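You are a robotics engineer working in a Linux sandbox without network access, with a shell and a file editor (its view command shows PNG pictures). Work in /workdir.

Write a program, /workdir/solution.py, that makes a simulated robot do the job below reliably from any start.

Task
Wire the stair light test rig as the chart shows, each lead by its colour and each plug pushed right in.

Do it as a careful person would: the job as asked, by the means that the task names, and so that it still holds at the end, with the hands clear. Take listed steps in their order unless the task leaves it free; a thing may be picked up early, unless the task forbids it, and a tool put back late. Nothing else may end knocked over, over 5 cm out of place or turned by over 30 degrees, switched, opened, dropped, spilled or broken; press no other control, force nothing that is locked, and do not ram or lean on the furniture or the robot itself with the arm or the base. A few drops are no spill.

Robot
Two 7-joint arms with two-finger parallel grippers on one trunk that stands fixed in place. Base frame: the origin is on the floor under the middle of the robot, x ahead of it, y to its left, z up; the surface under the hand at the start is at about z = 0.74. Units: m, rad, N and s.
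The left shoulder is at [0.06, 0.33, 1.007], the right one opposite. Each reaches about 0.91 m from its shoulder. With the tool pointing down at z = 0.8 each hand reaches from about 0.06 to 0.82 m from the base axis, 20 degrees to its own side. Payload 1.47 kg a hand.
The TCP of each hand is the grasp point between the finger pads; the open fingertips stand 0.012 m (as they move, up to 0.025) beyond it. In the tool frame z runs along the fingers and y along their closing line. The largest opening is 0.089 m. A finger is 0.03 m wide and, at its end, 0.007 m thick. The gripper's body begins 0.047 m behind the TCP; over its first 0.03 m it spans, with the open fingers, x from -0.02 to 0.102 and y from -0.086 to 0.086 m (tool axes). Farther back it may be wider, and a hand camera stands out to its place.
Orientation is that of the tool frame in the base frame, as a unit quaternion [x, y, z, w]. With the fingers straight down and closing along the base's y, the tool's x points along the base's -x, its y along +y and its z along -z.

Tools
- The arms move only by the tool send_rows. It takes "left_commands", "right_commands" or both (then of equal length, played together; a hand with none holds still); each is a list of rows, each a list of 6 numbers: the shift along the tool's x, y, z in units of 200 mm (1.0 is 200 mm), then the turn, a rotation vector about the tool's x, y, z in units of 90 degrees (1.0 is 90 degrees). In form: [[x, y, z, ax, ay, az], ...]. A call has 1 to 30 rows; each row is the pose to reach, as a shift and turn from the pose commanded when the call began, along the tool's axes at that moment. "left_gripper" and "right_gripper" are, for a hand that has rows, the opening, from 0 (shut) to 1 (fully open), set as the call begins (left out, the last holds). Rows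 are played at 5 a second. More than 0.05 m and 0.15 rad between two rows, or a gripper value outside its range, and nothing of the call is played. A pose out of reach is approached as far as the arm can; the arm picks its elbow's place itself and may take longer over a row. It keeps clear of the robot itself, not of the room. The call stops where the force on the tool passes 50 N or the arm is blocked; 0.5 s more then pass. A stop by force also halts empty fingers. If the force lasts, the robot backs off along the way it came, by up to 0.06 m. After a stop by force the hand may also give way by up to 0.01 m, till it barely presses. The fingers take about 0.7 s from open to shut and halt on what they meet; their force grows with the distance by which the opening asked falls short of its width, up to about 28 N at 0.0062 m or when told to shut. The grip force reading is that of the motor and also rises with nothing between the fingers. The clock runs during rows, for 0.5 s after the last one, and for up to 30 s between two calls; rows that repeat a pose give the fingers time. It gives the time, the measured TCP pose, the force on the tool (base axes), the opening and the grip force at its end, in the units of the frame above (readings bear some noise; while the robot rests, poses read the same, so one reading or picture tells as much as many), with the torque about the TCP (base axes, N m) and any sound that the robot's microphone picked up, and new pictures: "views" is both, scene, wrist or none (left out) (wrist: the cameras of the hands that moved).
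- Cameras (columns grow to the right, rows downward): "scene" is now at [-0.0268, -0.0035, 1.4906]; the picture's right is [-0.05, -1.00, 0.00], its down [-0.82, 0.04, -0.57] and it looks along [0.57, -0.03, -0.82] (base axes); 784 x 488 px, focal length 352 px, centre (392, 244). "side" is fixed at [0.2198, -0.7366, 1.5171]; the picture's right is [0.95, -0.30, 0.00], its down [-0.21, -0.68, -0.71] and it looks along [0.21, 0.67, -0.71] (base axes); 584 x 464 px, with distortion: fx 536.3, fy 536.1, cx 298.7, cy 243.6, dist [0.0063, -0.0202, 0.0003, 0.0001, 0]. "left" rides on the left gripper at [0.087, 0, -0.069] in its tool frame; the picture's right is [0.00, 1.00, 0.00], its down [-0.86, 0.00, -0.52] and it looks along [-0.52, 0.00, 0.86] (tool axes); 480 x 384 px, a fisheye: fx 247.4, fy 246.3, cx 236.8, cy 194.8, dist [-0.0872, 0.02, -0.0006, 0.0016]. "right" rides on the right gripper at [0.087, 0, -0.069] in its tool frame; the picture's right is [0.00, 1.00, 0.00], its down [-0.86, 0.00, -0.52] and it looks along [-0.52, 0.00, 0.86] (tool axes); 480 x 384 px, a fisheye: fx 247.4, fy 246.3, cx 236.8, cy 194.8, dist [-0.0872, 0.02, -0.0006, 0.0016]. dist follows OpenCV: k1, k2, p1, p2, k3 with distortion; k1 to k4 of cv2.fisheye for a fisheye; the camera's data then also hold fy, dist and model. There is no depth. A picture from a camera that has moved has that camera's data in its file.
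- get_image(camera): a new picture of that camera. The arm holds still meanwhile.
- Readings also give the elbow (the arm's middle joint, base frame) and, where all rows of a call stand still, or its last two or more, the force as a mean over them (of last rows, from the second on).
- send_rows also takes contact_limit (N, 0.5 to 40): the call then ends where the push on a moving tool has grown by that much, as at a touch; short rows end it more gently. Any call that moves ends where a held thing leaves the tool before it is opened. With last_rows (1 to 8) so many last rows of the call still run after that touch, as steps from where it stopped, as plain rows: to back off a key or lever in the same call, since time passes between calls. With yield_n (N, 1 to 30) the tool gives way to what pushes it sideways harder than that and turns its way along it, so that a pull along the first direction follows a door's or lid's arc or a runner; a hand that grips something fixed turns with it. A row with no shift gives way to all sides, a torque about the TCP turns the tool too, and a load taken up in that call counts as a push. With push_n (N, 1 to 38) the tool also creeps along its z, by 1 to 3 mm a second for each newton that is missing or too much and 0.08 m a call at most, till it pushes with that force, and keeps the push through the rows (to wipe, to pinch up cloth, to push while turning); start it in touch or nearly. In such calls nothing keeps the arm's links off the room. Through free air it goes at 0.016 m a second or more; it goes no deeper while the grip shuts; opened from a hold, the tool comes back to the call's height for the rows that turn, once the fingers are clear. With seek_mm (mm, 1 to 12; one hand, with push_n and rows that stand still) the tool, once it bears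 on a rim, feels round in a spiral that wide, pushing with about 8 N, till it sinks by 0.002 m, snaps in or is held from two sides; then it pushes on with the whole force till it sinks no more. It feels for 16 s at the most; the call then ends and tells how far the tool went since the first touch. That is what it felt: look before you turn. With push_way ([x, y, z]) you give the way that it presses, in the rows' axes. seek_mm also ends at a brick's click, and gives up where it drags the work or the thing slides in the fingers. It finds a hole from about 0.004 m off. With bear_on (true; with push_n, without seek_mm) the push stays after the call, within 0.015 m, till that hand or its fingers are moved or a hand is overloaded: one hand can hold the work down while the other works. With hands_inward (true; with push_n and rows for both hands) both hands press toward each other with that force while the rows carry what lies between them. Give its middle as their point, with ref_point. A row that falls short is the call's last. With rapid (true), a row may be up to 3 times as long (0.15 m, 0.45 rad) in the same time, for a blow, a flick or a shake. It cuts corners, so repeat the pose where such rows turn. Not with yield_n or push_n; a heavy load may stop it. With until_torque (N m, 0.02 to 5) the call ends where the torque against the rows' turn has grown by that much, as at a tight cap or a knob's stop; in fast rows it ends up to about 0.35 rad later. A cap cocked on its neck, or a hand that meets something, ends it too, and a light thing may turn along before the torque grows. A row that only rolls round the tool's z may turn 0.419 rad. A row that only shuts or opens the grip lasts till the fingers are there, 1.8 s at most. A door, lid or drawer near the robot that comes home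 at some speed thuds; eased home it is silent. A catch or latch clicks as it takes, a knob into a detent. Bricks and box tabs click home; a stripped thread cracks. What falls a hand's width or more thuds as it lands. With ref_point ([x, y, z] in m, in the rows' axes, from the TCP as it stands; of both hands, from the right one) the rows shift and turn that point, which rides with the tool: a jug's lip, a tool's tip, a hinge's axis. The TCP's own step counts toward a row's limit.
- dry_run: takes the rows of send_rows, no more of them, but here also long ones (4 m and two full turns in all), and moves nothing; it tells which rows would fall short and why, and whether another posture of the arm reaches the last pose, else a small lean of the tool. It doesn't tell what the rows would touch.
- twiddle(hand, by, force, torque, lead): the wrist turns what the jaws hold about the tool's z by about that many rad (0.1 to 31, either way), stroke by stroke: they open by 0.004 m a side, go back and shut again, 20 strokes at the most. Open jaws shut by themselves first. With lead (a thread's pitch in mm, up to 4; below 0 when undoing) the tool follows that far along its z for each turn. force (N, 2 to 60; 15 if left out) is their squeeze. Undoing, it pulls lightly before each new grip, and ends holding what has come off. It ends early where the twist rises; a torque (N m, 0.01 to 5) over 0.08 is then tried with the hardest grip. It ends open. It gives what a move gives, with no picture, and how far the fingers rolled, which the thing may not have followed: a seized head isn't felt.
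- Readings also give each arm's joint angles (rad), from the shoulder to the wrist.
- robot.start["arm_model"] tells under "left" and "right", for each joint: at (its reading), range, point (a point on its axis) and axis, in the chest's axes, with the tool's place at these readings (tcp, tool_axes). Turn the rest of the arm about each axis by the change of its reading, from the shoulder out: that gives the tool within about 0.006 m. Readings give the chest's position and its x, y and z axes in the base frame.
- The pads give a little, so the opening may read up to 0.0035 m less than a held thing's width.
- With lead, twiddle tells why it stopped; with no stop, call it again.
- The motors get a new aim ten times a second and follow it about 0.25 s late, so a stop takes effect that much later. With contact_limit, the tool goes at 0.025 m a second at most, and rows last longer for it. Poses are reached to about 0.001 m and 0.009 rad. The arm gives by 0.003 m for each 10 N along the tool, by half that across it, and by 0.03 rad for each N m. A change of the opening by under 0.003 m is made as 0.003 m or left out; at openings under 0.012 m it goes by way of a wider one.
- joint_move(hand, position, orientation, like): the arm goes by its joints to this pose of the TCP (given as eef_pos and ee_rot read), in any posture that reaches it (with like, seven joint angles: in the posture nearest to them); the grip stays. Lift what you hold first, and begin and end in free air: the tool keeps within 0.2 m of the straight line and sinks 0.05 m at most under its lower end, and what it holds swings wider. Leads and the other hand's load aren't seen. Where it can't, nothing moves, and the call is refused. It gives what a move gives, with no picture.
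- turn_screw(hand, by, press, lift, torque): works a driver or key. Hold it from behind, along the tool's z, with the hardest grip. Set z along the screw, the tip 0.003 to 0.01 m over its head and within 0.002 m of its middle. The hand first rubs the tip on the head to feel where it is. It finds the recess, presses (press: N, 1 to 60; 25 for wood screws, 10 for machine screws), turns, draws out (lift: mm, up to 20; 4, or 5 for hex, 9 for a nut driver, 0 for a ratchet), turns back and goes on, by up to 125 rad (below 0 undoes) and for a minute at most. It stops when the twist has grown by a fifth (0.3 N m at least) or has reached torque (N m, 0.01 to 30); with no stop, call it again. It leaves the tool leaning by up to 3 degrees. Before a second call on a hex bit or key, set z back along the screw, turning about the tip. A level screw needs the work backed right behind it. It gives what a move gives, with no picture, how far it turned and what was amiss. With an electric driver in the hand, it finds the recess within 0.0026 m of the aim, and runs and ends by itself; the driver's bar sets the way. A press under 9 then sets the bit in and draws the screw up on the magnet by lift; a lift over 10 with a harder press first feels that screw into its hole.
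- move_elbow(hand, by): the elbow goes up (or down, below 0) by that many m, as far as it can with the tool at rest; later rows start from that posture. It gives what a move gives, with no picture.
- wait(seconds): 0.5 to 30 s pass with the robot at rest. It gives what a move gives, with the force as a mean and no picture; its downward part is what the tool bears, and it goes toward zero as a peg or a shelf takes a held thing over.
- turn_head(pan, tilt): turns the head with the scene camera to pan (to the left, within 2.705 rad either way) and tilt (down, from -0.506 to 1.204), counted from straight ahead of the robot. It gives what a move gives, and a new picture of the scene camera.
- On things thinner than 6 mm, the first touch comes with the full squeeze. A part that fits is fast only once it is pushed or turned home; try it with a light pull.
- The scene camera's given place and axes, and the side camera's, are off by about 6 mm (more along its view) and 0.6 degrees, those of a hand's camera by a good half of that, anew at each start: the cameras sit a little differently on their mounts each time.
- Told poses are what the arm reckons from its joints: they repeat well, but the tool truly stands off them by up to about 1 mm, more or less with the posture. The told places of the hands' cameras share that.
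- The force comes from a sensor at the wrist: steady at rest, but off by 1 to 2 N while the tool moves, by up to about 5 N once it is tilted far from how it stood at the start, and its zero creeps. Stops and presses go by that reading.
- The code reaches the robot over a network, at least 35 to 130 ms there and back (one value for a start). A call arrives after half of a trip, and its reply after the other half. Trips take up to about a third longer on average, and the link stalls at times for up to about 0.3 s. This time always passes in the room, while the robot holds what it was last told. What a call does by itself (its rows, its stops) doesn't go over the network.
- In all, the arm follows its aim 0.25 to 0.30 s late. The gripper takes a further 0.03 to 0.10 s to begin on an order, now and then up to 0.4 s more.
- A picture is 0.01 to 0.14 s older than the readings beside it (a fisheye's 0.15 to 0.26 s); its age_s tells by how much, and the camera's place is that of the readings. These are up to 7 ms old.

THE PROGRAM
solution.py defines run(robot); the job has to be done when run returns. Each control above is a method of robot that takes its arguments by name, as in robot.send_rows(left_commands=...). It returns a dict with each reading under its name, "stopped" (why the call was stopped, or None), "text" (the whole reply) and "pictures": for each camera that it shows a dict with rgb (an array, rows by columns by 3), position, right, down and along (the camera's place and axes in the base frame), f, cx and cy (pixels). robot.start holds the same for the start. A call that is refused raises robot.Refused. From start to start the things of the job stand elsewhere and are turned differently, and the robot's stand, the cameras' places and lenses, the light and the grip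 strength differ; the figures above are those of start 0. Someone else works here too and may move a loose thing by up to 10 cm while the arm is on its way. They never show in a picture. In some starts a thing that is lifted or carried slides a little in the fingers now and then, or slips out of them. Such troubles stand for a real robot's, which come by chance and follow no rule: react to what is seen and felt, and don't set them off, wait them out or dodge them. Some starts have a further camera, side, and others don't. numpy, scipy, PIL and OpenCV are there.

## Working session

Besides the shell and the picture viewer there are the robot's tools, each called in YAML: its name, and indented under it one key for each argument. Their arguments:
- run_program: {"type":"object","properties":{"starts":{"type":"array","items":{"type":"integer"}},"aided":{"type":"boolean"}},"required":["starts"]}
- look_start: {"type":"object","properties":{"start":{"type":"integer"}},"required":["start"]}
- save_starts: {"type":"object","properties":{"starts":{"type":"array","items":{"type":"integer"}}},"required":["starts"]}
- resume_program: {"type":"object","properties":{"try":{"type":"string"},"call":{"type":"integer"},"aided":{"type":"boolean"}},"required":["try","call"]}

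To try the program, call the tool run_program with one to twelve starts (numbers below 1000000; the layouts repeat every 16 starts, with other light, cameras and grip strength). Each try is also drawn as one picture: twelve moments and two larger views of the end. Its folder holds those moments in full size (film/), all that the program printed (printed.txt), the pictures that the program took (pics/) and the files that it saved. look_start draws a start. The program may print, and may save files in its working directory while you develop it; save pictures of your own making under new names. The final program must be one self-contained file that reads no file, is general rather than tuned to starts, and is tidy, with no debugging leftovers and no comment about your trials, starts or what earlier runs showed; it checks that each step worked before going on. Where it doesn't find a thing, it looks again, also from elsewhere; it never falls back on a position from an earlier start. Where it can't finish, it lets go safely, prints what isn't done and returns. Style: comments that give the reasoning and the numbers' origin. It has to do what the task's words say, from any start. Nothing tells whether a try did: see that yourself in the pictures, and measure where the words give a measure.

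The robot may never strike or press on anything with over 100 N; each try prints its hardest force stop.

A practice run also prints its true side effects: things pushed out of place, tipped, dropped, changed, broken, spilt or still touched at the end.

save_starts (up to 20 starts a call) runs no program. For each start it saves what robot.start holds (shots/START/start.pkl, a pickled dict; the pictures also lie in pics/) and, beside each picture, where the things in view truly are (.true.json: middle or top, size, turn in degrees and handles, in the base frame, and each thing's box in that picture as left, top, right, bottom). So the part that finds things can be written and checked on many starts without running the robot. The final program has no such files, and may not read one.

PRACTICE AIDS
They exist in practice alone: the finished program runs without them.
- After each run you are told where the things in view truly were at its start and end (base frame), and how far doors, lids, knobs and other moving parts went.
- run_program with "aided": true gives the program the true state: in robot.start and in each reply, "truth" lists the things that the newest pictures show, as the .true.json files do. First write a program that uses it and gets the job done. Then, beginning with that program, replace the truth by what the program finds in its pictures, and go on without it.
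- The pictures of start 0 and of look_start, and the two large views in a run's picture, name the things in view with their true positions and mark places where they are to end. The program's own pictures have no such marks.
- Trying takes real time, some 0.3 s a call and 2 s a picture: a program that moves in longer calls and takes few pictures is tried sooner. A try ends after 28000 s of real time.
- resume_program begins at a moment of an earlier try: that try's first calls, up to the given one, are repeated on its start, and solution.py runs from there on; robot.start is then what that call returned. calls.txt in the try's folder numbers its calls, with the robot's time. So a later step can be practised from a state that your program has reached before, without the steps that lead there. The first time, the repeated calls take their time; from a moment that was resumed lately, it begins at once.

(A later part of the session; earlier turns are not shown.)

```bash
cd /workdir; cat src/40_plugs.py src/50_hands.py
```

```text
# ---------------------------------------------------------- plugs in pictures

def plug_pose(row):
    """A plug's frame from x, y, z, yaw and pitch: mid-body, with x toward the pin."""
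    return Pose(np.array(row[:3]), turn("z", row[3]) @ turn("y", row[4]))


def heading(pose):
    return np.arctan2(pose.axes[1, 0], pose.axes[0, 0])


def plug_row(pose):
    return np.r_[pose.at, heading(pose), -np.arcsin(pose.axes[2, 0])]


def plug_rim():
    """The outline of a plug: place along its axis, radius, and angle round the end."""
    sides = [(s, BODY_RADIUS, a) for s in np.linspace(-0.014, 0.014, 5) for a in (0, np.pi)]
    front = [(BODY_HALF, BODY_RADIUS, a) for a in np.radians([35, 55, 73, 90, 107, 125, 145])]
    shoulders = [(-BODY_HALF, BODY_RADIUS, a) for a in np.radians([-20, -32, -148, -160])]
    tail = [(s, r, a) for s, r in ((-0.024, 0.0035), (-0.032, CABLE_RADIUS)) for a in (0, np.pi)]
    return np.array(sides + front + shoulders + tail).T


class HandView(View):
    """A hand camera's picture, placed in the rig's frame, that can tell the leads' colours."""

    def __init__(self, picture, pose, tool):
        super().__init__(picture, pose)
        self.tool = tool
        pixels = np.indices(self.rgb.shape[1::-1]).T
        ground = self.at_height(pixels, 0)
        self.ground = self.shows(ground) & (self.rays(pixels)[..., 2] < 0) & (ground[..., 0] < 0)
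        mat = self.ground & (ground[..., 0] > -0.26) & (abs(ground[..., 1]) < 0.37)
        # The grey mat tells the colour of the light.
        smooth = cv2.GaussianBlur(self.rgb, (0, 0), 0.7)
        grey = np.median(smooth[mat], 0) if mat.sum() > 500 else np.ones(3)
        balanced = (smooth * grey.mean() / grey).astype(np.float32)
        self.hue, self.saturation, _ = cv2.split(cv2.cvtColor(balanced, cv2.COLOR_RGB2HSV))
        # Shadows vary, so white and black are told against the grey ground round about.
        # All else is overlaid with a chequerboard, which leaves the median as it is.
        brightness = balanced.mean(2).clip(0, 255)
        around = np.where(self.ground & (self.saturation < 0.25), brightness, pixels.sum(2) % 2 * 255)
        self.shade = brightness / (cv2.medianBlur(around.astype(np.uint8), 101) + 1.0)
        self.inks = {}

    def shows(self, points):
        """Whether points lie within the fisheye's circle and clear of the fingertips."""
        sight = unit(points - self.pose.at)
        pixels = self.project(points)
        return ((sight @ self.pose.axes[:, 2] > np.cos(1.11)) & (sight @ self.tool.axes @ (1, 0, 0.72) > 0)
                & (pixels >= 0).all(-1) & (pixels < self.rgb.shape[1::-1]).all(-1))

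    def ink(self, colour):
        """For each pixel, from 0 to 1, how well it shows a lead of this colour."""
        if colour not in self.inks:
            if colour == "white":
                ink = ramp(self.shade, 1.05, 1.3) * ramp(self.saturation, 0.35, 0.2)
            elif colour == "black":
                ink = ramp(self.shade, 0.72, 0.42) * ramp(self.saturation, 0.5, 0.3)
            else:
                hue = cv2.cvtColor(np.float32([[COLOURS[colour]]]), cv2.COLOR_RGB2HSV)[0, 0, 0]
                # Red, orange and yellow lie about 28 degrees of hue apart.
                ink = ramp(abs((self.hue - hue + 180) % 360 - 180), 18, 10) * ramp(self.saturation, 0.25, 0.6)
            self.inks[colour] = ink.astype(np.float32)
        return self.inks[colour]

    def plug_match(self, colour, rows):
        """For each plug pose, up to 1: the colour is inside the outline and not outside it."""
        place, radius, angle = plug_rim()
        middle = rows[:, None, :3]
        axis = (turn("z", rows[:, 3]) @ turn("y", rows[:, 4]))[:, None, :, 0]
        sight = unit(middle - self.pose.at)
        side = unit(np.cross(sight, axis))
        lengthwise = np.cross(side, sight)
        over = np.cross(axis, side)
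        over *= np.sign((over * lengthwise).sum(-1, keepdims=True))
        cos, sin = np.cos(angle)[:, None], np.sin(angle)[:, None]
        rim = middle + axis * place[:, None] + radius[:, None] * (side * cos + over * sin)
        out = side * cos + lengthwise * sin
        margins = np.array([-0.0022, -0.0007, 0.0007, 0.0022])[:, None, None, None]
        seen = sample(self.ink(colour), self.project(rim + margins * out))
        return (seen * -np.sign(margins[..., 0])).mean((0, 2)) * 2

    def loose_plugs(self, colour):
        """Match and pose of each plug of this colour that lies in view before the rig."""
        x, y = np.meshgrid(np.arange(-0.42, -0.004, 0.001), np.arange(-0.52, 0.52, 0.001))
        ground = np.stack([x, y, np.full(x.shape, BODY_RADIUS)], -1)
        plan = sample(self.ink(colour) * self.ground, self.project(ground))
        plan[np.linalg.norm(ground - self.pose.at, axis=2) > 2.3 * self.pose.at[2]] = 0  # too aslant
        # A body is 14 mm wide and a cable 4 mm, so only bodies are over 9 mm thick.
        thickness = cv2.distanceTransform((plan > 0.5).astype(np.uint8), cv2.DIST_L2, 5)
        _, _, stats, middles = cv2.connectedComponentsWithStats((thickness > 4.5).astype(np.uint8))
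        found = []
        for (col, row), area in zip(middles[1:], stats[1:, 4]):
            if area > 900:
                continue
            starts = np.array([[*(ground[int(row), int(col)] + turn("z", yaw)[:, 0] * slide), yaw, 0]
                               for yaw in np.arange(-np.pi, np.pi, np.pi / 16) for slide in np.arange(-0.009, 0.01, 0.003)])
            start = starts[self.plug_match(colour, starts).argmax()]
            found.append(fit_plug([self], colour, plug_pose(start), (0.002, 0.002, 0, 0.1, 0)))
        found.sort(key=lambda fit: -fit[0])
        return [(match, plug) for i, (match, plug) in enumerate(found)
                if match > 0.3 and self.shows(plug.outward(np.outer([-0.03, 0.022], AHEAD))).all()
                and all(np.linalg.norm(plug.at - other.at) > 0.013 for _, other in found[:i])]


def fit_plug(views, colour, plug, spread):
    """Refine a plug's pose; `spread` says how unsure x, y, z, yaw and pitch are."""
    def score(rows):
        return np.mean([view.plug_match(colour, rows) for view in views], 0)

    row, match = climb(score, plug_row(plug), np.array(spread) + 1e-9)
    return match, plug_pose(row)


# ------------------------------------------------------------------ the hands

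def attitude(yaw=0.0, lean=0.26, roll=0.0):
    """Tool axes with the fingers down and the camera toward the robot.

    The usual lean tips the wrist back, clear of the rig and the switches on its top.
    """
    return turn("z", yaw) @ turn("x", roll) @ turn("y", -lean) @ np.diag([-1.0, 1.0, -1.0])


# The tool in the frame of the plug that it holds. The fingertips, 25 mm beyond the TCP,
# then clear the mat by 2 mm, and the face by 6 mm once the plug is home.
GRIP = Pose(np.array([-0.011, 0.0, 0.023]), attitude())
FULL_OPENING = 0.089
TRAVEL_HEIGHT = 0.115  # of the TCP: the fingertips pass 3 cm over the leads' arcs
# Joint angles with the elbow a little out and the first joint far from its ends.
EASY_POSTURE = [-0.9, 0.6, 0.9, 1.8, -0.7, 0.9, -2.7]


class Body:
    """The robot, its latest readings and the rig's frame in its base frame."""

    def __init__(self, robot):
        self.robot = robot
        self.state = dict(robot.start)
        self.rig = Pose(np.zeros(3), np.eye(3))

    def call(self, control, **arguments):
        try:
            reply = getattr(self.robot, control)(**arguments)
        except self.robot.Refused as refusal:
            raise Trouble(f"{control} was refused: {refusal}") from refusal
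        log_call(self, control, arguments, reply)  #DEV
        self.state.update(reply)
        return reply


class Hand:
    def __init__(self, body, name, side):
        self.body, self.name, self.side = body, name, side
        self.mount = Pose(np.zeros(3), np.eye(3))

    def reading(self, what):
        return np.array(self.body.state[f"{self.name}_{what}"])

    @property
    def pose(self):
        axes = Rotation.from_quat(self.reading("ee_rot")).as_matrix()
        return self.body.rig.inverse() @ Pose(self.reading("eef_pos"), axes)

    @property
    def force(self):
        return self.reading("force") @ self.body.rig.axes

    def holds_plug(self):
        """The opening reads 14 mm on a plug's flats, and 18 mm with a cable caught as well."""
        return 0.012 < self.reading("width") < 0.016 and self.reading("grip_force") > 8

    def rows(self, path, step):
        """Rows from the present pose through the poses of `path`, `step` apart at most."""
        origin = last = self.pose
        rows = []
        for target in path:
            leg = (last.inverse() @ target).numbers()
            count = int(max(np.linalg.norm(leg[:3]) / step, np.linalg.norm(leg[3:]) / max(0.14, 3 * step))) + 1
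            rows += [(origin.inverse() @ last @ Pose.of(leg * i / count)).numbers() for i in range(1, count + 1)]
            last = target
        return (np.array(rows) / np.repeat([0.2, np.pi / 2], 3)).tolist()

    def send(self, rows, opening=None, **options):
        options[f"{self.name}_commands"] = rows
        if opening is not None:
            options[f"{self.name}_gripper"] = float(opening / FULL_OPENING)
        return self.body.call("send_rows", **options)

    def go(self, *path, step=0.045, **options):
        """Follow the path, in calls of 30 rows at most, and give the last reply."""
        rows = self.rows(path, step)
        if len(rows) <= 30:
            return self.send(rows, **options)
        if len(path) == 1:
            path = (self.pose @ Pose.of((self.pose.inverse() @ path[0]).numbers() / 2), path[0])
        reply = self.go(*path[:-1], step=step, **options)
        return reply if reply["stopped"] else self.go(path[-1], step=step, **options)

    def move(self, *path, **options):
        """Follow a path that should be free, to its end."""
        stopped = self.go(*path, **options)["stopped"]
        miss = (self.pose.inverse() @ path[-1]).numbers()
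        if stopped or np.linalg.norm(miss[:3]) > 0.006 or np.linalg.norm(miss[3:]) > 0.05:
            raise Trouble(f"the {self.name} hand {stopped or 'fell short'}")

    def settle(self, target):
        """Take out what the joints' friction has left of the way to `target`."""
        if np.linalg.norm(self.pose.at - target.at) > 0.0008:
            self.move(Pose(target.at, self.pose.axes))

    def set_opening(self, opening):
        self.send([[0.0] * 6] * 2, opening)

    def press(self, way, force, **options):
        return self.send([[0.0] * 6] * 8, push_n=force, push_way=(way @ self.pose.axes).tolist(), **options)

    def reaches(self, *path):
        reply = self.body.robot.dry_run(**{f"{self.name}_commands": self.rows(path, 0.3)})
        note("dry", self.name, reply["text"][:200])  #DEV
        return "fall short" not in reply["text"]

    def park(self, opening=None):
        """Wait high up at the side: out of the other arm's way and the head camera's view."""
        target = Pose(np.array([0.50, self.side * 0.53, 1.03]), attitude(self.side * 0.4))
        here, there = self.pose, self.body.rig.inverse() @ target
        if np.linalg.norm(here.at - there.at) > 0.02:
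            self.move(here.moved(max(0.0, there.at[2] - 0.08 - here.at[2]) * UP), there, opening=opening)
        elif opening is not None:
            self.set_opening(opening)
        # With the second joint bent backward, the first runs into its end on a long reach.
        if self.reading("joint angles")[1] < 0:
            self.body.call("joint_move", hand=self.name, position=target.at.tolist(),
                           orientation=Rotation.from_matrix(target.axes).as_quat().tolist(), like=EASY_POSTURE)

    def picture(self):
        return self.body.call("get_image", camera=self.name)["pictures"][self.name]

    def placed(self, picture):
        told = self.body.rig.inverse() @ View(picture).told
        return HandView(picture, told @ self.mount, told @ CAMERA_ON_TOOL.inverse())

    def look(self):
        view = self.placed(self.picture())
        keep(self, view)  #DEV
        return view


def clear_of_rig(tool):
    """Whether the nearly shut gripper keeps 3 mm off the rig and the switches on its top."""
    # Corners of the fingers, of the body with the camera, and of the wrist. With the
    # fingers nearly shut the body is 0.13 m wide in the hand camera's pictures.
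    boxes = (((-0.015, 0.015), 0.022, 0.025), ((-0.02, 0.11), 0.066, -0.047), ((-0.04, 0.11), 0.066, -0.09))
    corners = tool.outward(np.array([(x, y, z) for ends, half, z in boxes for x in ends for y in (-half, 0, half)]))
    return not ((corners[:, 0] > -0.003) & (abs(corners[:, 1]) < RIG_HALF_WIDTH + 0.02)
                & (corners[:, 2] < RIG_HEIGHT + 0.02)).any()
```

```bash
cd /workdir; cat src/60_plan.py src/70_job.py
```

```text
# ------------------------------------------------------------------- planning

def lead_options(plugs, sockets, filled):
    """Cost and first step (plug, socket) of each way to wire one lead.

    A seated plug's cable stands out over the place where the loose plugs lie, and
    the cables are springy: carrying one plug off swings the other round on the mat,
    by about 1 rad if it passes over it, and drags it from about 0.26 m on.
    """
    def crowding(plug, swing, taken):
        gaps = abs(SOCKET_Y[sorted(taken)] - plug.at[1])
        return (1 + 2 * swing) * ramp(gaps, 0.03 + 0.025 * swing, 0).sum()

    for (plug, *other_plug), (socket, *other_socket) in itertools.product(
            itertools.permutations(plugs), itertools.permutations(sockets)):
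        way = SOCKET_Y[socket] - plug.at[1]
        cost = crowding(plug, min(abs(heading(plug)), 1), filled) + 0.1 * abs(way)
        if other_plug and other_socket:
            beside = other_plug[0].at[1] - plug.at[1]
            swing = 1 if way * beside > 0 else min(abs(way) / 0.25, 1)
            cost += crowding(other_plug[0], swing, filled | {socket}) + 15 * max(abs(way - beside) - 0.26, 0)
            cost += 2 * (beside * (SOCKET_Y[other_socket[0]] - SOCKET_Y[socket]) < 0)  # the lead would curl
        yield cost, (plug, socket)


def next_step(chart, loose, filled):
    """The plug and socket to do next, or None; `loose` lists the plugs of each colour.

    One lead is finished before the next is begun. Each then comes to lie wholly over
    the earlier ones, so no two can link.
    """
    def free(colour):
        return [i for i, name in enumerate(chart) if name == colour and i not in filled]

    @functools.cache
    def cheapest(colours):
        if not colours:
            return 0, None
        taken = filled | {i for colour in wanted - colours for i in free(colour)}
        return min(((cost + cheapest(colours - {colour})[0], step) for colour in sorted(colours)
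                    for cost, step in lead_options(loose[colour], free(colour), taken)), key=lambda way: way[0])

    wanted = frozenset(colour for colour in loose if loose[colour] and free(colour))
    wanted = frozenset(colour for colour in wanted if len(free(colour)) == 1) or wanted
    return cheapest(wanted)[1]


def strand(view, colour, socket):
    """Points on the first 9 cm of a seated plug's cable, which stands out level in an arc."""
    length = np.arange(0.003, 0.09, 0.003)

    def points(rows):  # heading, curvature and its change
        angle = rows[:, :1] + rows[:, 1:2] * length + rows[:, 2:] * length ** 2
        steps = 0.003 * np.stack([-np.cos(angle), np.sin(angle), np.full(angle.shape, -0.06)], -1)
        return SOCKETS[socket] + (CONE_END - BODY_HALF) * AHEAD + steps.cumsum(1)

    ink = cv2.GaussianBlur(view.ink(colour) * view.ground, (0, 0), 2)
    best, _ = climb(lambda rows: sample(ink, view.project(points(rows))).mean(1) - 0.5 * rows[:, 0] ** 2,
                    np.zeros(3), np.array([0.15, 8, 40]), 6, 300)
    return points(best[None])[0]


def way_in(plug, strands):
    """How far beside the plug shut fingers must come down to miss the cables over it."""
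    points = plug.inward(np.reshape(strands, (-1, 3)))
    beside = points[abs(points[:, 0] + 0.007) < 0.02, 1]  # along the fingers' width
    offsets = np.arange(-0.03, 0.031, 0.002)
    room = abs(offsets[:, None] - beside).min(1, initial=1)
    return offsets[(np.minimum(room, 0.014) - 0.1 * abs(offsets)).argmax()]


# -------------------------------------------------------------------- the job

class Job:
    def __init__(self, robot):
        self.body = Body(robot)
        self.hands = [Hand(self.body, "left", 1), Hand(self.body, "right", -1)]
        self.labels = {}
        self.chart = None
        self.loose = {}      # colour: poses of its loose plugs, in the base frame
        self.filled = set()  # sockets that hold a plug
        self.home = set()    # those in which it is right in

    def other(self, hand):
        return self.hands[hand is self.hands[0]]

    def near_hand(self, socket):
        return self.hands[int(SOCKET_Y[socket] < 0)]

    def set_up(self):
        for hand in self.hands:
            hand.park(FULL_OPENING)
        self.body.rig = find_rig(View(self.body.call("get_image", camera="scene")["pictures"]["scene"]))
        views = [[], []]
        for hand, own in zip(self.hands, views):
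            for x, y, z, yaw, lean in ((-0.10, 0.17, 0.11, 0.5, 0.15), (-0.12, 0.20, 0.20, 0, 0.05)):
                pose = Pose(np.array([x, hand.side * y, z]), attitude(hand.side * yaw, lean))
                hand.move(pose, pose)
                own.append(View(hand.picture()))
        self.body.rig, mounts = calibrate(views, self.body.rig)
        for hand, mount in zip(self.hands, mounts):
            hand.mount = mount
        views = [hand.placed(view.picture) for hand, own in zip(self.hands, views) for view in own]
        self.labels = learn_labels(views)
        stash(self)  #DEV
        hand = self.hands[int(self.body.rig.at[1] < 0)]
        self.other(hand).park()
        pose = Pose(np.array([0.04, 0.0, 0.36]), attitude(lean=0.7))
        hand.go(pose, pose)
        self.chart = read_chart(hand.look())
        self.take_stock(views)

    def take_stock(self, views):
        for colour in COLOURS:
            wanted = sum(name == colour and i not in self.filled for i, name in enumerate(self.chart))
            plugs = []
            for _, plug in sorted((fit for view in views for fit in view.loose_plugs(colour)), key=lambda fit: -fit[0]):
                if all(np.linalg.norm(plug.at - other.at) > 0.02 for other in plugs):
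                    plugs.append(plug)
            self.loose[colour] = [self.body.rig @ plug for plug in plugs[:wanted]]
            note("stock", colour, [mm(plug_row(p)) for p in plugs[:wanted]])  #DEV

    def look(self, hand):
        """A picture, with the rig's frame brought up to date by it."""
        view = hand.look()
        shift = rig_shift(view, self.labels)
        if shift:
            self.body.rig = self.body.rig @ shift.moved(-shift.at[2] * UP)
            view = hand.placed(view.picture)
        return view, shift

    def seat_pose(self, hand, socket, grip, *way):
        """The tool's pose with the plug home; rolling about the plug lengthens the reach."""
        for roll in (0, 0.2, 0.35, 0.5):
            home = Pose(SOCKETS[socket] - BODY_HALF * AHEAD, turn("x", -hand.side * roll)) @ grip
            if hand.reaches(*way, home.moved(0.025 * AHEAD)):
                return home
        return None

    def choose_hand(self, plug, socket):
        near = self.near_hand(socket)
        tool = plug @ GRIP
        way = tool.moved(0.08 * UP), tool.moved(0.02 * AHEAD), tool.moved(0.07 * UP)
        for hand in (near, self.other(near)):
            self.other(hand).park()
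            if hand.reaches(*way) and self.seat_pose(hand, socket, GRIP, *way):
                return hand
        raise Trouble("neither hand reaches both the plug and its socket")

    def sight_plug(self, hand, colour, plug):
        for _ in range(4):
            tool = plug_pose([*plug.at, np.clip(heading(plug), -0.6, 0.6), 0]) @ GRIP
            tool.at = np.array([min(tool.at[0], -0.07), tool.at[1], TRAVEL_HEIGHT])
            hand.move(tool, tool, opening=0.0)
            view, _ = self.look(hand)
            found = view.loose_plugs(colour)
            note("found", [(round(float(m), 2), mm(plug_row(p))) for m, p in found], true_plugs(self.body, colour))  #DEV
            if not found:
                break
            expected, plug = plug, max(found, key=lambda fit: fit[0] - 5 * np.linalg.norm(fit[1].at - plug.at))[1]
            if np.linalg.norm(plug.at - expected.at) < 0.02 and abs(wrap(heading(plug) - heading(expected))) < 0.4:
                return view, plug
        raise Trouble(f"the {colour} plug is not where it was")

    def pick(self, hand, colour, plug, above):
        strands = [strand(above, self.chart[i], i) for i in self.filled if abs(SOCKET_Y[i] - plug.at[1]) < 0.08]
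        offset = way_in(plug, strands)
        note("way in", offset, [mm(s[10]) for s in strands])  #DEV
        tool = plug @ GRIP
        low = tool.moved(0.016 * UP)
        entry = low.moved(offset * plug.axes[:, 1])
        if not clear_of_rig(tool) or not clear_of_rig(entry):
            raise Trouble(f"the {colour} plug lies too near the rig")
        hand.move(entry.moved(0.065 * UP), entry.moved(0.04 * UP))
        hand.move(entry, step=0.004, contact_limit=5)
        hand.move(low, low, opening=0.028, contact_limit=5)
        match, seen = fit_plug([above, hand.look()], colour, plug, (0.002, 0.002, 0.002, 0.05, 0.05))
        note("stereo", round(match, 2), mm(plug_row(seen)))  #DEV
        hand.move(tool, step=0.003, contact_limit=8)
        hand.set_opening(0.0)
        if not hand.holds_plug():
            raise Trouble(f"the fingers missed the {colour} plug")
        match, seen = fit_plug([hand.look()], colour, hand.pose @ GRIP.inverse(), (0.002, 0.001, 0, 0.02, 0))
        note("shut", round(match, 2), mm(plug_row(GRIP @ hand.pose.inverse() @ seen)), true_plugs(self.body, colour))  #DEV
        return GRIP

    def insert(self, hand, colour, socket, grip):
        lifted = hand.pose.moved(0.07 * UP)
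        home = self.seat_pose(hand, socket, grip, lifted)
        if not home:
            raise Trouble("the socket is out of reach")
        hand.move(lifted, home.moved([-0.045, 0, 0.035]), home.moved([-0.03, 0, 0.025]), home.moved(-0.028 * AHEAD),
                  contact_limit=6)
        view, shift = self.look(hand)
        match, seen = fit_plug([view], colour, hand.pose @ grip.inverse(), (0.002, 0.001, 0, 0.02, 0))
        note("front", round(match, 2), mm(plug_row(GRIP @ hand.pose.inverse() @ seen)), true_plugs(self.body, colour), mm((hand.pose @ grip.inverse()).outward(0.003 * AHEAD)))  #DEV
        if not shift:  # a rolled gripper may hide the face
            front = hand.pose
            aside = Pose(front.at + (-0.04, hand.side * 0.06, 0.035), attitude())
            hand.go(front.moved(0.03 * UP), aside, contact_limit=6)
            view, shift = self.look(hand)
            if not shift:
                raise Trouble("the rig is not where it was")
            hand.move(front.moved(0.03 * UP), front, contact_limit=6)
        home = home.moved(0.7 * shift.at[2] * UP)
        hand.move(home.moved(-0.02 * AHEAD), step=0.003, contact_limit=6)
        reply = hand.go(home, step=0.0015, contact_limit=6)
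        if hand.pose.at[0] < home.at[0] - 0.011:
            reply = hand.press(AHEAD, 8, seek_mm=6)
            if hand.pose.at[0] < home.at[0] - 0.011:
                hand.go(hand.pose.moved(-0.015 * AHEAD))
                raise Trouble(f"the {colour} plug did not enter its socket")
        self.filled.add(socket)
        if "snap" in reply["text"] or self.push(hand, home, 19 - 17 * abs(SOCKET_Y[socket])):
            self.home.add(socket)
        self.let_go(hand)

    def push(self, hand, home, limit):
        snapped = False
        for _ in range(16):
            if snapped or -hand.force[0] > limit or hand.pose.at[0] > home.at[0] + 0.004:
                break
            snapped = "snap" in hand.go(hand.pose.moved(0.002 * AHEAD))["text"]
        hand.go(hand.pose.moved(0.0003 * hand.force[0] * AHEAD))
        return snapped

    def steady(self, helper, socket):
        """Bear down on a bare place of the rig's top, as near the socket as leaves room for both hands."""
        spots = sorted((y for y in BARE_Y if helper.side * (y - SOCKET_Y[socket]) > 0.19), key=lambda y: helper.side * y)
        for y, lean in itertools.product(spots, (0.35, 0.55, 0.7)):
            axes = attitude(-helper.side * 0.35, lean)
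            tool = Pose(np.array([0.028, y, RIG_HEIGHT]) - axes @ (0.015, 0, 0.025), axes)
            if helper.reaches(tool.moved(0.08 * UP), tool.moved(0.01 * AHEAD)):
                helper.move(tool.moved(0.08 * UP), tool.moved(0.012 * UP), opening=0.0)
                if not helper.go(tool.moved(-0.008 * UP), step=0.002, contact_limit=4)["stopped"]:
                    return False
                helper.press(unit(np.array([-0.4, 0.15 * helper.side, -1])), 32, bear_on=True)
                return helper.force[2] > 15
        return False

    def let_go(self, hand):
        hand.set_opening(0.024)
        tool = hand.pose
        out = tool.moved(-0.02 * tool.axes[:, 2])
        hand.go(out, Pose(np.array([min(out.at[0], -0.05), out.at[1], TRAVEL_HEIGHT + 0.015]), tool.axes), step=0.02)

    def press_home(self, socket):
        hand = self.near_hand(socket)
        helper = self.other(hand)
        helper.park()
        plug = Pose(SOCKETS[socket] - (BODY_HALF + 0.004) * AHEAD, np.eye(3))
        over = (plug @ GRIP).moved([-0.01, 0, 0.08])
        hand.move(over, over, opening=0.026)
        view, _ = self.look(hand)
        match, seen = fit_plug([view], self.chart[socket], plug, (0.003, 0.001, 0, 0.02, 0))
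        note("started", round(match, 2), mm(plug_row(seen)), true_plugs(self.body, self.chart[socket]))  #DEV
        plug.at[0] = np.clip(seen.at[0], -BODY_HALF - 0.011, -BODY_HALF - 0.003)
        hand.move((plug @ GRIP).moved(0.03 * UP))
        hand.move((plug @ GRIP).moved(-0.005 * UP), step=0.003, contact_limit=5)
        hand.set_opening(0.0)
        if hand.holds_plug():
            if self.steady(helper, socket) and self.push(hand, GRIP.moved(-BODY_HALF * AHEAD), 34):
                self.home.add(socket)
            helper.park()
        self.let_go(hand)

    def wire(self, plug, socket):
        colour = self.chart[socket]
        hand = self.choose_hand(plug, socket)
        view, plug = self.sight_plug(hand, colour, plug)
        self.loose[colour].pop(int(np.argmin([np.linalg.norm(self.body.rig.inward(other.at) - plug.at) for other in self.loose[colour]])))
        grip = self.pick(hand, colour, plug, view)
        self.insert(hand, colour, socket, grip)
        self.look(hand)
        note("done", socket in self.home, true_plugs(self.body, colour))  #DEV
        if socket not in self.home:
            self.press_home(socket)

    def survey(self):
        views = []
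        for hand in self.hands:
            self.other(hand).park()
            for y in (0.08, 0.24):
                pose = Pose(np.array([-0.05, hand.side * y, 0.16]), attitude(lean=0.08))
                hand.go(pose, pose, opening=FULL_OPENING)
                views.append(self.look(hand)[0])
        self.take_stock(views)

    def work(self):
        self.set_up()
        troubles = 0
        while troubles < 4:
            loose = {colour: [self.body.rig.inverse() @ plug for plug in plugs] for colour, plugs in self.loose.items()}
            step = next_step(self.chart, loose, self.filled)
            if not step:
                break
            note("=========", self.chart[step[1]], mm(step[0].at), mm(SOCKET_Y[step[1]]))  #DEV
            try:
                self.wire(*step)
            except Trouble as trouble:
                print(trouble)
                note("TROUBLE", trouble)  #DEV
                troubles += 1
                for hand in self.hands:
                    if hand.pose.at[2] < 0.2:
                        hand.look()
                        self.let_go(hand)
                self.survey()
        self.survey()
        self.hands[1].park()
        print("home", len(self.home))


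def run(robot):
    Job(robot).work()
```

```bash
cd /workdir; for s in 0 13 11; do echo "== $s"; dev/L 007_start$s 1 '$' 230 | grep -B3 TROUBLE; done
```

```text
== 0
c130 t=227.3 push<press_home L n=1 at=[-26.2 160. 60. ] r=[-0. 0.003 0.001] F=[-16.0 4.3 5.8] w=14.1 q=[-0.4 0.6 1. 2.1 -1.1 0.7 -1.9] heard: snap
c131 t=228.1 push<press_home L n=1 at=[-25.6 160. 59.9] r=[-0.003 -0.001 0.002] F=[-7.6 2.4 2.1] w=14.1 q=[-0.4 0.6 1. 2.1 -1.1 0.7 -1.9] 
c132 t=231.8 park<press_home R n=11 at=[-70.8 -449.9 267.3] r=[-0.016 0.028 -0.404] F=[0.3 0.0 0.2] w=0.0 q=[-2.1 0.7 1.9 2.1 -0.8 1.2 -2.6] 
 # TROUBLE the right hand fell short
--
c183 t=305.8 push<press_home R n=1 at=[-25.8 -123.2 59.5] r=[-0.007 0.009 0.006] F=[-16.4 -2.9 7.1] w=14.1 q=[-0.7 0.4 0.9 2.3 -0.9 0.5 -2.2] heard: snap
c184 t=306.8 push<press_home R n=1 at=[-25.8 -123.2 59.3] r=[-0.003 0.005 0.004] F=[-5.7 -1.1 2.0] w=14.1 q=[-0.7 0.4 0.9 2.3 -0.9 0.5 -2.2] 
c185 t=310.4 park<press_home L n=14 at=[-68.2 612.3 269.4] r=[0.017 0.033 0.397] F=[0.0 -0.1 0.5] w=0.0 q=[-2. 0.7 1.9 2.1 -0.8 1.2 -2.6] 
 # TROUBLE the left hand fell short
--
c310 t=547.9 push<press_home R n=1 at=[-24.2 -216.7 60.9] r=[-0.004 0.011 -0. ] F=[-16.7 -2.3 6.3] w=14.1 q=[-1.3 0.9 1.4 2.3 -1.3 0.9 -2.2] heard: snap
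c311 t=548.8 push<press_home R n=1 at=[-24.3 -216.8 60.7] r=[-0.002 0.009 -0. ] F=[-5.1 -0.9 1.9] w=14.1 q=[-1.3 0.9 1.4 2.3 -1.3 0.9 -2.2] 
c312 t=552.4 park<press_home L n=14 at=[-70.5 611.9 266.6] r=[0.025 0.035 0.399] F=[-0.5 0.6 0.2] w=0.0 q=[-2.4 0.4 2.1 2.1 -0.5 1. -2.8] 
 # TROUBLE the left hand fell short
--
c364 t=640.6 push<press_home R n=1 at=[-25.3 -16.8 60.5] r=[-0.003 0.009 0.008] F=[-16.8 -4.9 5.9] w=14.1 q=[-0.6 0.8 1.2 2.1 -1.2 0.8 -1.9] heard: snap
c365 t=641.4 push<press_home R n=1 at=[-25.4 -16.8 60.3] r=[-0.003 0.003 0.006] F=[-6.4 -2.0 2.3] w=14.1 q=[-0.6 0.7 1.2 2.1 -1.2 0.8 -1.9] 
c366 t=645.5 park<press_home L n=13 at=[-64.8 612.6 263.6] r=[0.022 0.041 0.391] F=[-0.8 0.3 -0.6] w=0.0 q=[-2.3 0.3 2. 2.1 -0.4 1. -2.9] 
 # TROUBLE the left hand fell short
== 13
c109 t=190.2 push<press_home L n=1 at=[-26.6 289.9 60.5] r=[-0.002 0.011 0.003] F=[-15.6 1.3 4.9] w=14.1 q=[-1.3 1.1 1.4 2.1 -1.4 1. -2.4] heard: snap
c110 t=191.0 push<press_home L n=1 at=[-26.7 289.9 60.4] r=[-0.004 0.007 0.002] F=[-4.8 0.3 0.9] w=14.1 q=[-1.3 1.1 1.4 2.1 -1.4 1. -2.4] 
c111 t=195.6 park<press_home R n=18 at=[-108. -609. 279.] r=[-0.04 0.033 -0.394] F=[-0.6 0.1 0.2] w=0.0 q=[-1.9 0.8 2. 2. -0.9 1.4 -2.5] 
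 # TROUBLE the right hand fell short
--
c187 t=308.9 push<press_home R n=1 at=[-24.1 -122.5 59.8] r=[-0.007 0.009 0.005] F=[-19.9 -6.1 5.9] w=14.1 q=[-0.3 0.8 0.9 1.8 -1.1 0.8 -1.9] heard: snap
c188 t=309.7 push<press_home R n=1 at=[-24.2 -122.7 59.7] r=[-0.001 0.005 0.006] F=[-7.4 -1.0 2.1] w=14.1 q=[-0.3 0.8 0.9 1.8 -1.1 0.8 -1.9] 
c189 t=313.3 park<press_home L n=11 at=[-108.3 452.4 269.2] r=[0.028 0.033 0.391] F=[0.2 0.4 0.1] w=0.0 q=[-1.9 0.9 2. 2.1 -1. 1.4 -2.5] 
 # TROUBLE the left hand fell short
--
c267 t=439.0 push<press_home L n=1 at=[-27.2 17.9 59.5] r=[0.01 0.013 0.003] F=[-18.9 5.7 6.0] w=14.1 q=[-0.5 0.8 1.1 1.9 -1.1 0.8 -2. ] heard: snap
c268 t=439.8 push<press_home L n=1 at=[-27.3 18.1 59.2] r=[0.004 0.007 -0. ] F=[-4.9 0.6 0.7] w=14.1 q=[-0.5 0.8 1.1 2. -1.1 0.8 -2. ] 
c269 t=443.8 park<press_home R n=13 at=[-112.8 -609.4 266.5] r=[-0.021 0.031 -0.399] F=[-0.3 -0.6 -0.1] w=0.0 q=[-2.1 0.7 1.9 2.1 -0.8 1.2 -2.6] 
 # TROUBLE the right hand fell short
--
c391 t=645.6 push<press_home R n=1 at=[-25.8 -217. 59.5] r=[-0.007 0.009 -0.003] F=[-17.8 -4.3 6.4] w=14.1 q=[-0.5 0.6 0.9 2. -1. 0.7 -2.1] heard: snap
c392 t=646.4 push<press_home R n=1 at=[-25.9 -217.1 59.3] r=[-0.001 0.003 -0.002] F=[-6.2 -1.2 1.4] w=14.1 q=[-0.5 0.6 0.9 2. -1. 0.7 -2.1] 
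c393 t=650.0 park<press_home L n=11 at=[-115.5 451.8 265. ] r=[0.017 0.031 0.402] F=[-0.4 0.2 0.1] w=0.0 q=[-2.2 0.6 2. 2.1 -0.7 1.1 -2.7] 
 # TROUBLE the left hand fell short
== 11
 # found [(0.72 ([ -74.6 -238.2 7.  -12.7 0. ])) (0.6 ([ -72.5 -193.4 7.  0.8 -0. ]))] [([ -73.5 -195.3 8.7]) ([ -73.6 -239.3 8.7])]
 # way in -0.01999999999999999 [([ -69.3 -236.3 40. ])]
c167 t=289.1 pick<wire L n=2 at=[-87.6 -251.8 113.8] r=[-0.002 -0.007 -0.019] F=[0.5 0.8 1.2] w=0.0 q=[0.7 1.4 0.9 0.3 -1.1 1.4 -2.2] left hand out of reach approached as far as the arm can: row 1 (row 1: the arm is stretched; sho
 # TROUBLE the left hand fell short
--
 # found [(0.74 ([ -74.3 -238.2 7.  -10.  0. ])) (0.57 ([ -72.  -193.3 7.  -7.2 0. ]))] [([ -74.2 -194.6 8.7]) ([ -74.4 -238.6 8.7])]
 # way in -0.017999999999999988 [([ -69.1 -235.9 40. ])]
c183 t=316.2 pick<wire L n=2 at=[-86.6 -247.6 113.8] r=[-0.001 -0.001 -0.014] F=[0.2 0.4 0.6] w=0.0 q=[0.7 1.3 0.8 0.4 -0.9 1.4 -2.2] left hand out of reach approached as far as the arm can: row 1 (row 1: the arm is stretched; sho
 # TROUBLE the left hand fell short
--
 # found [(0.71 ([ -76.7 -238.  7.  -17.3 -0. ])) (0.62 ([ -74.1 -193.5 7.  1.6 0. ]))] [([ -72.3 -193.4 8.7]) ([ -72.6 -237.4 8.7])]
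 # way in -0.017999999999999988 [([ -69.8 -237.3 40. ])]
c199 t=344.4 pick<wire L n=2 at=[-90.2 -255.1 110.7] r=[-0.002 -0.001 -0.022] F=[0.2 0.6 0.4] w=0.0 q=[-2.3 -1.3 2.8 0.4 0.2 1.3 -2.4] left hand out of reach approached as far as the arm can: row 2 (row 2: the arm is stretched; sh
 # TROUBLE the left hand fell short
--
 # found [(0.73 ([ -75.7 -238.3 7.  -17.8 0. ])) (0.62 ([ -73.5 -194.1 7.  -2.2 -0. ]))] [([ -71.6 -194.5 8.7]) ([ -71.5 -238.5 8.7])]
 # way in -0.01999999999999999 [([ -69.9 -237.4 40. ])]
c215 t=374.1 pick<wire L n=2 at=[-87.8 -252.5 112.6] r=[0.005 0.001 -0.018] F=[0.1 0.2 0.5] w=0.0 q=[-2.3 -1.3 2.7 0.4 0.2 1.3 -2.4] left hand out of reach approached as far as the arm can: row 1 (row 1: the arm is stretched; shor
 # TROUBLE the left hand fell short
```

```bash
cd /workdir; n=$(grep -n "====" runs/007_start6/log.txt | head -8); echo "$n"; dev/L 007_start6 1 '$' 230 | awk '/========= red/{f=1} f' | head -70
```

```text
28:  # ========= orange [-76.  237.6   7. ] -54.0
63:  # ========= orange [-76.3 194.2   7. ] -254.0
146:  # ========= red [-74.6 130.5   7. ] 290.0
197:  # ========= red [-33.7 291.8   7. ] 290.0
237:  # ========= red [-34.1 292.2   7. ] 290.0
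 # ========= red [-74.6 130.5 7. ] 290.0
c92 t=168.6 park<choose_hand R n=7 at=[-214.6 -399.5 282.9] r=[0. -0.002 -0.404] F=[0.2 -0.3 -0.2] w=88.9 q=[-2.1 0.7 2. 2.1 -0.8 1.2 -2.6] 
c93 t=172.9 sight_plug<wire L n=14 at=[-87.9 130.3 118. ] r=[-0.002 0.001 0.018] F=[-0.5 -0.1 -0.4] w=0.0 q=[-0.1 0.8 1. 1.5 -1. 1. -2. ] 
 # rig_shift 17 17 [-0.4 0.3 -0.7 2.5] 0.14
 # found [(0.83 ([-75.1 130.1 7.  8.7 0. ])) (0.79 ([-75.7 86.  7.  -7.2 0. ]))] [([-70.7 130.3 9.1]) ([-70.8 85.3 8.1])]
 # way in 2.7755575615628914e-17 []
c95 t=175.0 pick<wire L n=2 at=[-86.1 130.2 85.3] r=[-0.003 0.001 0.007] F=[-0.6 -0.4 -0.7] w=0.0 q=[-0.1 0.9 0.9 1.6 -1. 1. -2. ] 
c96 t=177.5 pick<wire L n=10 at=[-86.2 129. 45.6] r=[0.005 -0.001 0.008] F=[-0.5 -0.4 -0.6] w=0.0 q=[-0.1 0.9 0.9 1.6 -1.1 0.9 -2. ] {cl5} 
c97 t=178.5 pick<wire L n=2 at=[-85.9 130.6 46.3] r=[-0.003 0.003 0.007] F=[-0.4 -0.2 -0.7] w=28.1 q=[-0.1 0.9 0.9 1.6 -1.1 0.9 -2. ] {cl5} 
 # stereo 0.83 [-75.3 130. 7.8 13.4 118.1]
c99 t=180.5 pick<wire L n=6 at=[-86.4 130.5 29.7] r=[0.004 -0.007 0.014] F=[-0.5 -0.4 -0.8] w=28.1 q=[-0.1 1. 0.9 1.6 -1.1 0.9 -1.9] {cl8} 
c100 t=181.8 set_opening<pick L n=2 at=[-86.4 130.5 30.8] r=[0.004 -0.007 0.014] F=[-0.4 -0.3 -0.3] w=14.0 q=[-0.1 1. 0.9 1.6 -1.1 0.9 -1.9] 
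 # shut 0.64 [-0.3 0.6 -0. 17.1 0.1] [([-70.7 130.3 8.1]) ([-70.8 85.3 8.1])]
c102 t=193.5 insert<wire L n=8 at=[-54.7 289.5 64.1] r=[-0.002 0.001 0.001] F=[-0.6 -0.6 -0.8] w=14.0 q=[-0.5 0.8 1. 1.8 -1.1 0.8 -2.2] {cl6} 
 # rig_shift 8 8 [ 1.1 -0.5 -1. -0.4] 0.09
 # front 0.67 [-2.5 0.6 -0. 12.9 -0. ] [([-40.5 289.7 41.1]) ([-70.9 83.7 9.1])] [-42. 289.9 41. ]
c104 t=194.9 insert<wire L n=3 at=[-46.6 290.3 64.3] r=[-0.002 0.001 0.001] F=[-0.3 -0.6 -0.9] w=14.0 q=[-0.5 0.9 0.9 1.7 -1.1 0.8 -2.2] {cl6} 
c105 t=196.3 insert<wire L n=14 at=[-44. 290. 64.8] r=[-0.003 -0.001 0.001] F=[-1.9 -0.3 0.4] w=14.0 q=[-0.5 0.9 0.9 1.7 -1.1 0.8 -2.2] {cl6} stopped in row 4 (left hand): the force on the tool changed by as much as was asked; the
c106 t=199.0 press<insert L n=8 at=[-38.2 290.5 66.2] r=[0.009 0.015 -0.011] F=[-0.8 -1.6 -1.1] w=14.0 q=[-0.5 0.9 0.9 1.7 -1. 0.9 -2.3] {'push_n': 8 'seek_mm': 6} stopped in row 8 (left hand): it sank and bears again or is held f
c107 t=199.8 insert<wire L n=1 at=[-53.3 290.8 66.6] r=[0.011 0.013 -0.011] F=[-0.6 -0.3 -0.7] w=14.0 q=[-0.5 0.8 0.9 1.7 -1. 0.8 -2.2] 
 # TROUBLE the red plug did not enter its socket
c109 t=201.0 set_opening<let_go L n=2 at=[-53.5 290.3 66.3] r=[0.009 0.015 -0.011] F=[-0.6 -0.4 -0.9] w=23.8 q=[-0.5 0.8 0.9 1.7 -1. 0.8 -2.2] 
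c110 t=202.6 let_go<work L n=5 at=[-58.1 290.1 129.4] r=[0.011 0.015 -0.011] F=[-0.8 -0.8 -0.7] w=23.8 q=[-0.5 0.7 1. 1.7 -0.9 0.9 -2.3] 
c111 t=204.6 survey<work L n=6 at=[-50.2 80.1 160.7] r=[-0.002 0.182 -0.001] F=[-0.6 -0.2 -0.3] w=88.9 q=[0.3 1.1 0.9 0.7 -0.8 1.5 -2.3] 
 # rig_shift 18 18 [-1. 0.3 0. 1.2] 0.11
c113 t=206.4 survey<work L n=5 at=[-49.9 240.1 160.1] r=[-0.002 0.182 -0.002] F=[-0.7 -0.3 -0.5] w=88.5 q=[-0.3 0.9 1. 1.4 -0.8 1.3 -2.4] 
 # rig_shift 13 13 [ 1.1 1.2 -1.6 0.4] 0.08
c115 t=209.5 park<survey L n=12 at=[-213.9 657.4 284.1] r=[0.003 -0.006 0.392] F=[-1.0 -0.7 -0.8] w=88.9 q=[-2.1 0.6 2. 2.1 -0.7 1.1 -2.6] 
c116 t=212.9 survey<work R n=10 at=[-51.4 -80.8 161.2] r=[-0.002 0.184 -0.002] F=[-0.1 -0.4 0.1] w=88.9 q=[-0.6 0.8 1.2 1.5 -0.8 1.2 -2.5] 
 # rig_shift 18 18 [-1. -1.8 0.3 -4.5] 0.13
c118 t=214.7 survey<work R n=5 at=[-49.8 -239.7 159.1] r=[0.002 0.176 0.003] F=[-0.1 -0.5 -0.2] w=88.9 q=[-0.9 0.8 1.2 1.6 -0.8 1.2 -2.7] 
 # rig_shift 11 11 [ 0.3 -1.3 0.1 0.1] 0.11
 # ========= red [-33.7 291.8 7. ] 290.0
c120 t=220.5 park<choose_hand R n=7 at=[-214.4 -397.7 283.6] r=[-0.003 -0.004 -0.398] F=[-0.1 0.1 0.3] w=88.9 q=[-2.1 0.7 2. 2.1 -0.7 1.2 -2.6] 
c121 t=223.5 sight_plug<wire L n=11 at=[-69. 289.1 115.8] r=[0.005 -0. 0.227] F=[-0.5 -0.2 -0.8] w=0.0 q=[-0.5 0.7 1. 1.8 -0.9 0.9 -2. ] 
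 # rig_shift 9 9 [ 1.4 4. -1.4 4. ] 0.09
 # found [(0.82 ([-33.3 292.1 7.  225.8 -0. ])) (0.75 ([ -74.3 88.3 7.  -878.8 -0. ]))] [([-29.8 290.3 9.1]) ([-72.6 81.5 9.1])]
 # way in 2.7755575615628914e-17 []
c123 t=224.8 pick<wire L n=2 at=[-44.1 289. 86.2] r=[-0.006 0.002 0.226] F=[-0.6 -0.4 -0.7] w=0.0 q=[-0.4 0.8 0.9 1.7 -1. 0.9 -2. ] 
c124 t=227.6 pick<wire L n=11 at=[-44. 289.9 45.5] r=[0. -0.002 0.225] F=[-0.5 -0.3 -0.8] w=0.0 q=[-0.4 0.9 0.8 1.7 -1.1 0.8 -2. ] {cl5} 
c125 t=228.5 pick<wire L n=2 at=[-43.8 290. 46.8] r=[0. -0.002 0.225] F=[-0.6 -0.4 -0.7] w=28.1 q=[-0.4 0.8 0.8 1.7 -1. 0.8 -2. ] {cl5} 
 # stereo 0.72 [-32.6 291.2 6.3 237.1 10.1]
c127 t=230.4 pick<wire L n=6 at=[-44.7 289.6 29.7] r=[0. -0.002 0.225] F=[-0.4 -0.6 -0.7] w=28.1 q=[-0.4 0.9 0.8 1.7 -1.1 0.8 -2. ] {cl8} 
c128 t=236.2 set_opening<pick L n=2 at=[-44.7 289.7 29.6] r=[0. -0.002 0.225] F=[-0.3 -0.3 -1.0] w=17.9 q=[-0.4 0.9 0.8 1.7 -1.1 0.8 -2. ] 
 # TROUBLE the fingers missed the red plug
c130 t=237.5 set_opening<let_go L n=2 at=[-44.7 289.7 29.7] r=[0. -0.002 0.225] F=[-0.3 -0.5 -0.8] w=23.8 q=[-0.4 0.9 0.8 1.7 -1.1 0.8 -2. ] 
c131 t=239.5 let_go<work L n=7 at=[-50. 289.1 130.1] r=[0. -0.002 0.225] F=[-0.5 -0.3 -0.6] w=23.8 q=[-0.5 0.7 1. 1.7 -0.9 1. -2.1] 
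c132 t=241.4 survey<work L n=6 at=[-48.9 80.1 161.3] r=[-0.006 0.186 -0. ] F=[0.2 -0.1 -0.3] w=88.9 q=[0.3 1.1 0.9 0.7 -0.8 1.5 -2.3] 
 # rig_shift 18 18 [-1.2 -1.3 -0.2 -0. ] 0.11
c134 t=243.2 survey<work L n=5 at=[-50.5 240.2 160. ] r=[-0. 0.176 0.002] F=[-0.5 0.3 -0.7] w=88.9 q=[-0.3 0.8 1. 1.4 -0.8 1.3 -2.4] 
 # rig_shift 13 13 [ 0.2 -0.2 -1.5 -1. ] 0.09
c136 t=246.4 park<survey L n=12 at=[-213.2 657.7 285.8] r=[0.003 0. 0.394] F=[-0.6 -0.1 -0.5] w=88.9 q=[-2.1 0.6 2. 2.1 -0.7 1.1 -2.7] 
c137 t=249.0 survey<work R n=10 at=[-50. -79.4 159.6] r=[-0. 0.188 -0. ] F=[0.2 0.1 0.2] w=88.9 q=[-0.6 0.8 1.1 1.5 -0.8 1.2 -2.5] 
 # rig_shift 17 17 [-1.1 -0.6 -0.3 -2.2] 0.17
c139 t=250.8 survey<work R n=5 at=[-50. -240.7 160.2] r=[0.008 0.176 0.003] F=[0.2 -0.1 0.1] w=88.9 q=[-0.9 0.8 1.1 1.6 -0.8 1.2 -2.8] 
 # rig_shift 11 11 [ 1. -2.2 0.1 -1. ] 0.1
 # ========= red [-34.1 292.2 7. ] 290.0
c141 t=255.6 park<choose_hand R n=7 at=[-216.7 -397.2 283.5] r=[-0.006 -0.002 -0.404] F=[0.5 -0.5 -0.1] w=88.9 q=[-2.2 0.6 2. 2.1 -0.7 1.1 -2.7] 
c142 t=258.7 sight_plug<wire L n=11 at=[-70.8 289.5 115.4] r=[-0.003 0.007 0.268] F=[-0.4 -0.3 -0.7] w=0.0 q=[-0.5 0.7 0.9 1.8 -0.9 0.9 -2. ] 
 # rig_shift 8 8 [ 1.1 2.6 -0.1 3.2] 0.09
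 # found [(0.8 ([-32.7 292.8 7.  271.7 -0. ])) (0.75 ([ -73.5 86.9 7.  -884.2 0. ]))] [([-30.2 293.1 8.1]) ([-72.7 83.2 9.1])]
 # way in 2.7755575615628914e-17 []
c144 t=260.1 pick<wire L n=2 at=[-43.4 289.3 85.6] r=[0.001 -0.005 0.265] F=[-0.4 -0.5 -0.7] w=0.0 q=[-0.4 0.8 0.9 1.7 -1. 0.9 -2. ] 
c145 t=262.6 pick<wire L n=10 at=[-43. 290.1 46.1] r=[0.002 -0.005 0.273] F=[-0.4 -0.2 -0.6] w=0.0 q=[-0.4 0.8 0.8 1.7 -1. 0.8 -1.9] {cl5} 
c146 t=263.6 pick<wire L n=2 at=[-44.2 290. 46.1] r=[-0.002 0.007 0.275] F=[-0.3 -0.2 -0.6] w=28.1 q=[-0.4 0.8 0.8 1.7 -1. 0.8 -1.9] {cl5} 
 # stereo 0.84 [-34.7 292.2 8.8 267.7 88.2]
c148 t=265.6 pick<wire L n=6 at=[-42.6 290.2 30.6] r=[-0.004 -0.001 0.274] F=[-0.5 -0.5 -0.5] w=28.1 q=[-0.3 0.9 0.8 1.7 -1.1 0.8 -1.9] {cl8} 
c149 t=271.3 set_opening<pick L n=2 at=[-42.6 290.3 30.5] r=[-0.004 -0.001 0.274] F=[-0.5 -0.3 -0.7] w=17.9 q=[-0.3 0.9 0.8 1.7 -1.1 0.8 -1.9] 
 # TROUBLE the fingers missed the red plug
c151 t=272.6 set_opening<let_go L n=2 at=[-42.6 290.3 30.5] r=[-0.004 -0.001 0.274] F=[-0.5 -0.4 -0.6] w=23.8 q=[-0.3 0.9 0.8 1.7 -1.1 0.8 -1.9] 
```

```bash
cd /workdir; ls runs/007_start6/*.pkl | xargs -n1 basename | tr '\n' ' '; cat dev/mont.py; grep -n "c106 \|c128 " runs/007_start6/log.txt | cut -c1-900
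```

```text
k016_r_set_up.pkl k018_r_sight_plug.pkl k022_r_pick.pkl k025_r_pick.pkl k027_r_insert.pkl k038_r_wire.pkl k040_r_sight_plug.pkl k042_r_sight_plug.pkl k046_r_pick.pkl k049_r_pick.pkl k051_r_insert.pkl k064_r_wire.pkl k066_r_press_home.pkl k079_r_work.pkl k084_l_survey.pkl k086_l_survey.pkl k089_r_survey.pkl k091_r_survey.pkl k094_l_sight_plug.pkl k098_l_pick.pkl k101_l_pick.pkl k103_l_insert.pkl k108_l_work.pkl k112_l_survey.pkl k114_l_survey.pkl k117_r_survey.pkl k119_r_survey.pkl k122_l_sight_plug.pkl k126_l_pick.pkl k129_l_work.pkl k133_l_survey.pkl k135_l_survey.pkl k138_r_survey.pkl k140_r_survey.pkl k143_l_sight_plug.pkl k147_l_pick.pkl k150_l_work.pkl k154_l_survey.pkl k156_l_survey.pkl k159_r_survey.pkl k161_r_survey.pkl k164_l_survey.pkl k166_l_survey.pkl k169_r_survey.pkl k171_r_survey.pkl stash.pkl import sys, pickle, os
from PIL import Image, ImageDraw
def load(f):
    if f.endswith('pkl'): im=Image.fromarray(pickle.load(open(f,'rb'))['rgb'])
    else: im=Image.open(f).convert('RGB')
    return im.rotate(180) if im.size==(480,384) else im
out,cols,w=sys.argv[1],int(sys.argv[2]),int(sys.argv[3]); fs=sys.argv[4:]
ims=[load(f) for f in fs]; h=max(int(w*i.size[1]/i.size[0]) for i in ims)
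M=Image.new('RGB',(cols*w,h*((len(fs)+cols-1)//cols)))
for k,(f,i) in enumerate(zip(fs,ims)):
    i=i.resize((w,int(w*i.size[1]/i.size[0])),Image.BICUBIC); ImageDraw.Draw(i).text((2,2),os.path.basename(f)[:-4],fill=(255,255,0))
    M.paste(i,((k%cols)*w,(k//cols)*h))
M.save('/workdir/v/'+out+'.png')
171:c106 t=199.0 w=444 press<insert L n=8 at=[-38.2 290.5 66.2] r=[0.009 0.015 -0.011] F=[-0.8, -1.6, -1.1] T=[0.05, -0.11, -0.03] w=14.0 g=27.8 q=[-0.5 0.9 0.9 1.7 -1. 0.9 -2.3] {'push_n': 8, 'seek_mm': 6} stopped in row 8 (left hand): it sank and bears again, or is held from two sides; the commanded pose is now the measured one the left tool went since the first touch: [0.0057, 0.0004, 0.0013] | stopped in row 8 (left hand): it sank and bears again, or is held from two sides; the commanded pose is now the measured one
212:c128 t=236.2 w=498 set_opening<pick L n=2 at=[-44.7 289.7 29.6] r=[0. -0.002 0.225] F=[-0.3, -0.3, -1.0] T=[0.06, -0.08, 0.01] w=17.9 g=28.0 q=[-0.4 0.9 0.8 1.7 -1.1 0.8 -2. ]   
```

```bash
cd /workdir/runs/007_start6; python3 ../../dev/mont.py a 3 560 k098* k101* k103* k122* k126* k129*
```

```text
(no output)
```

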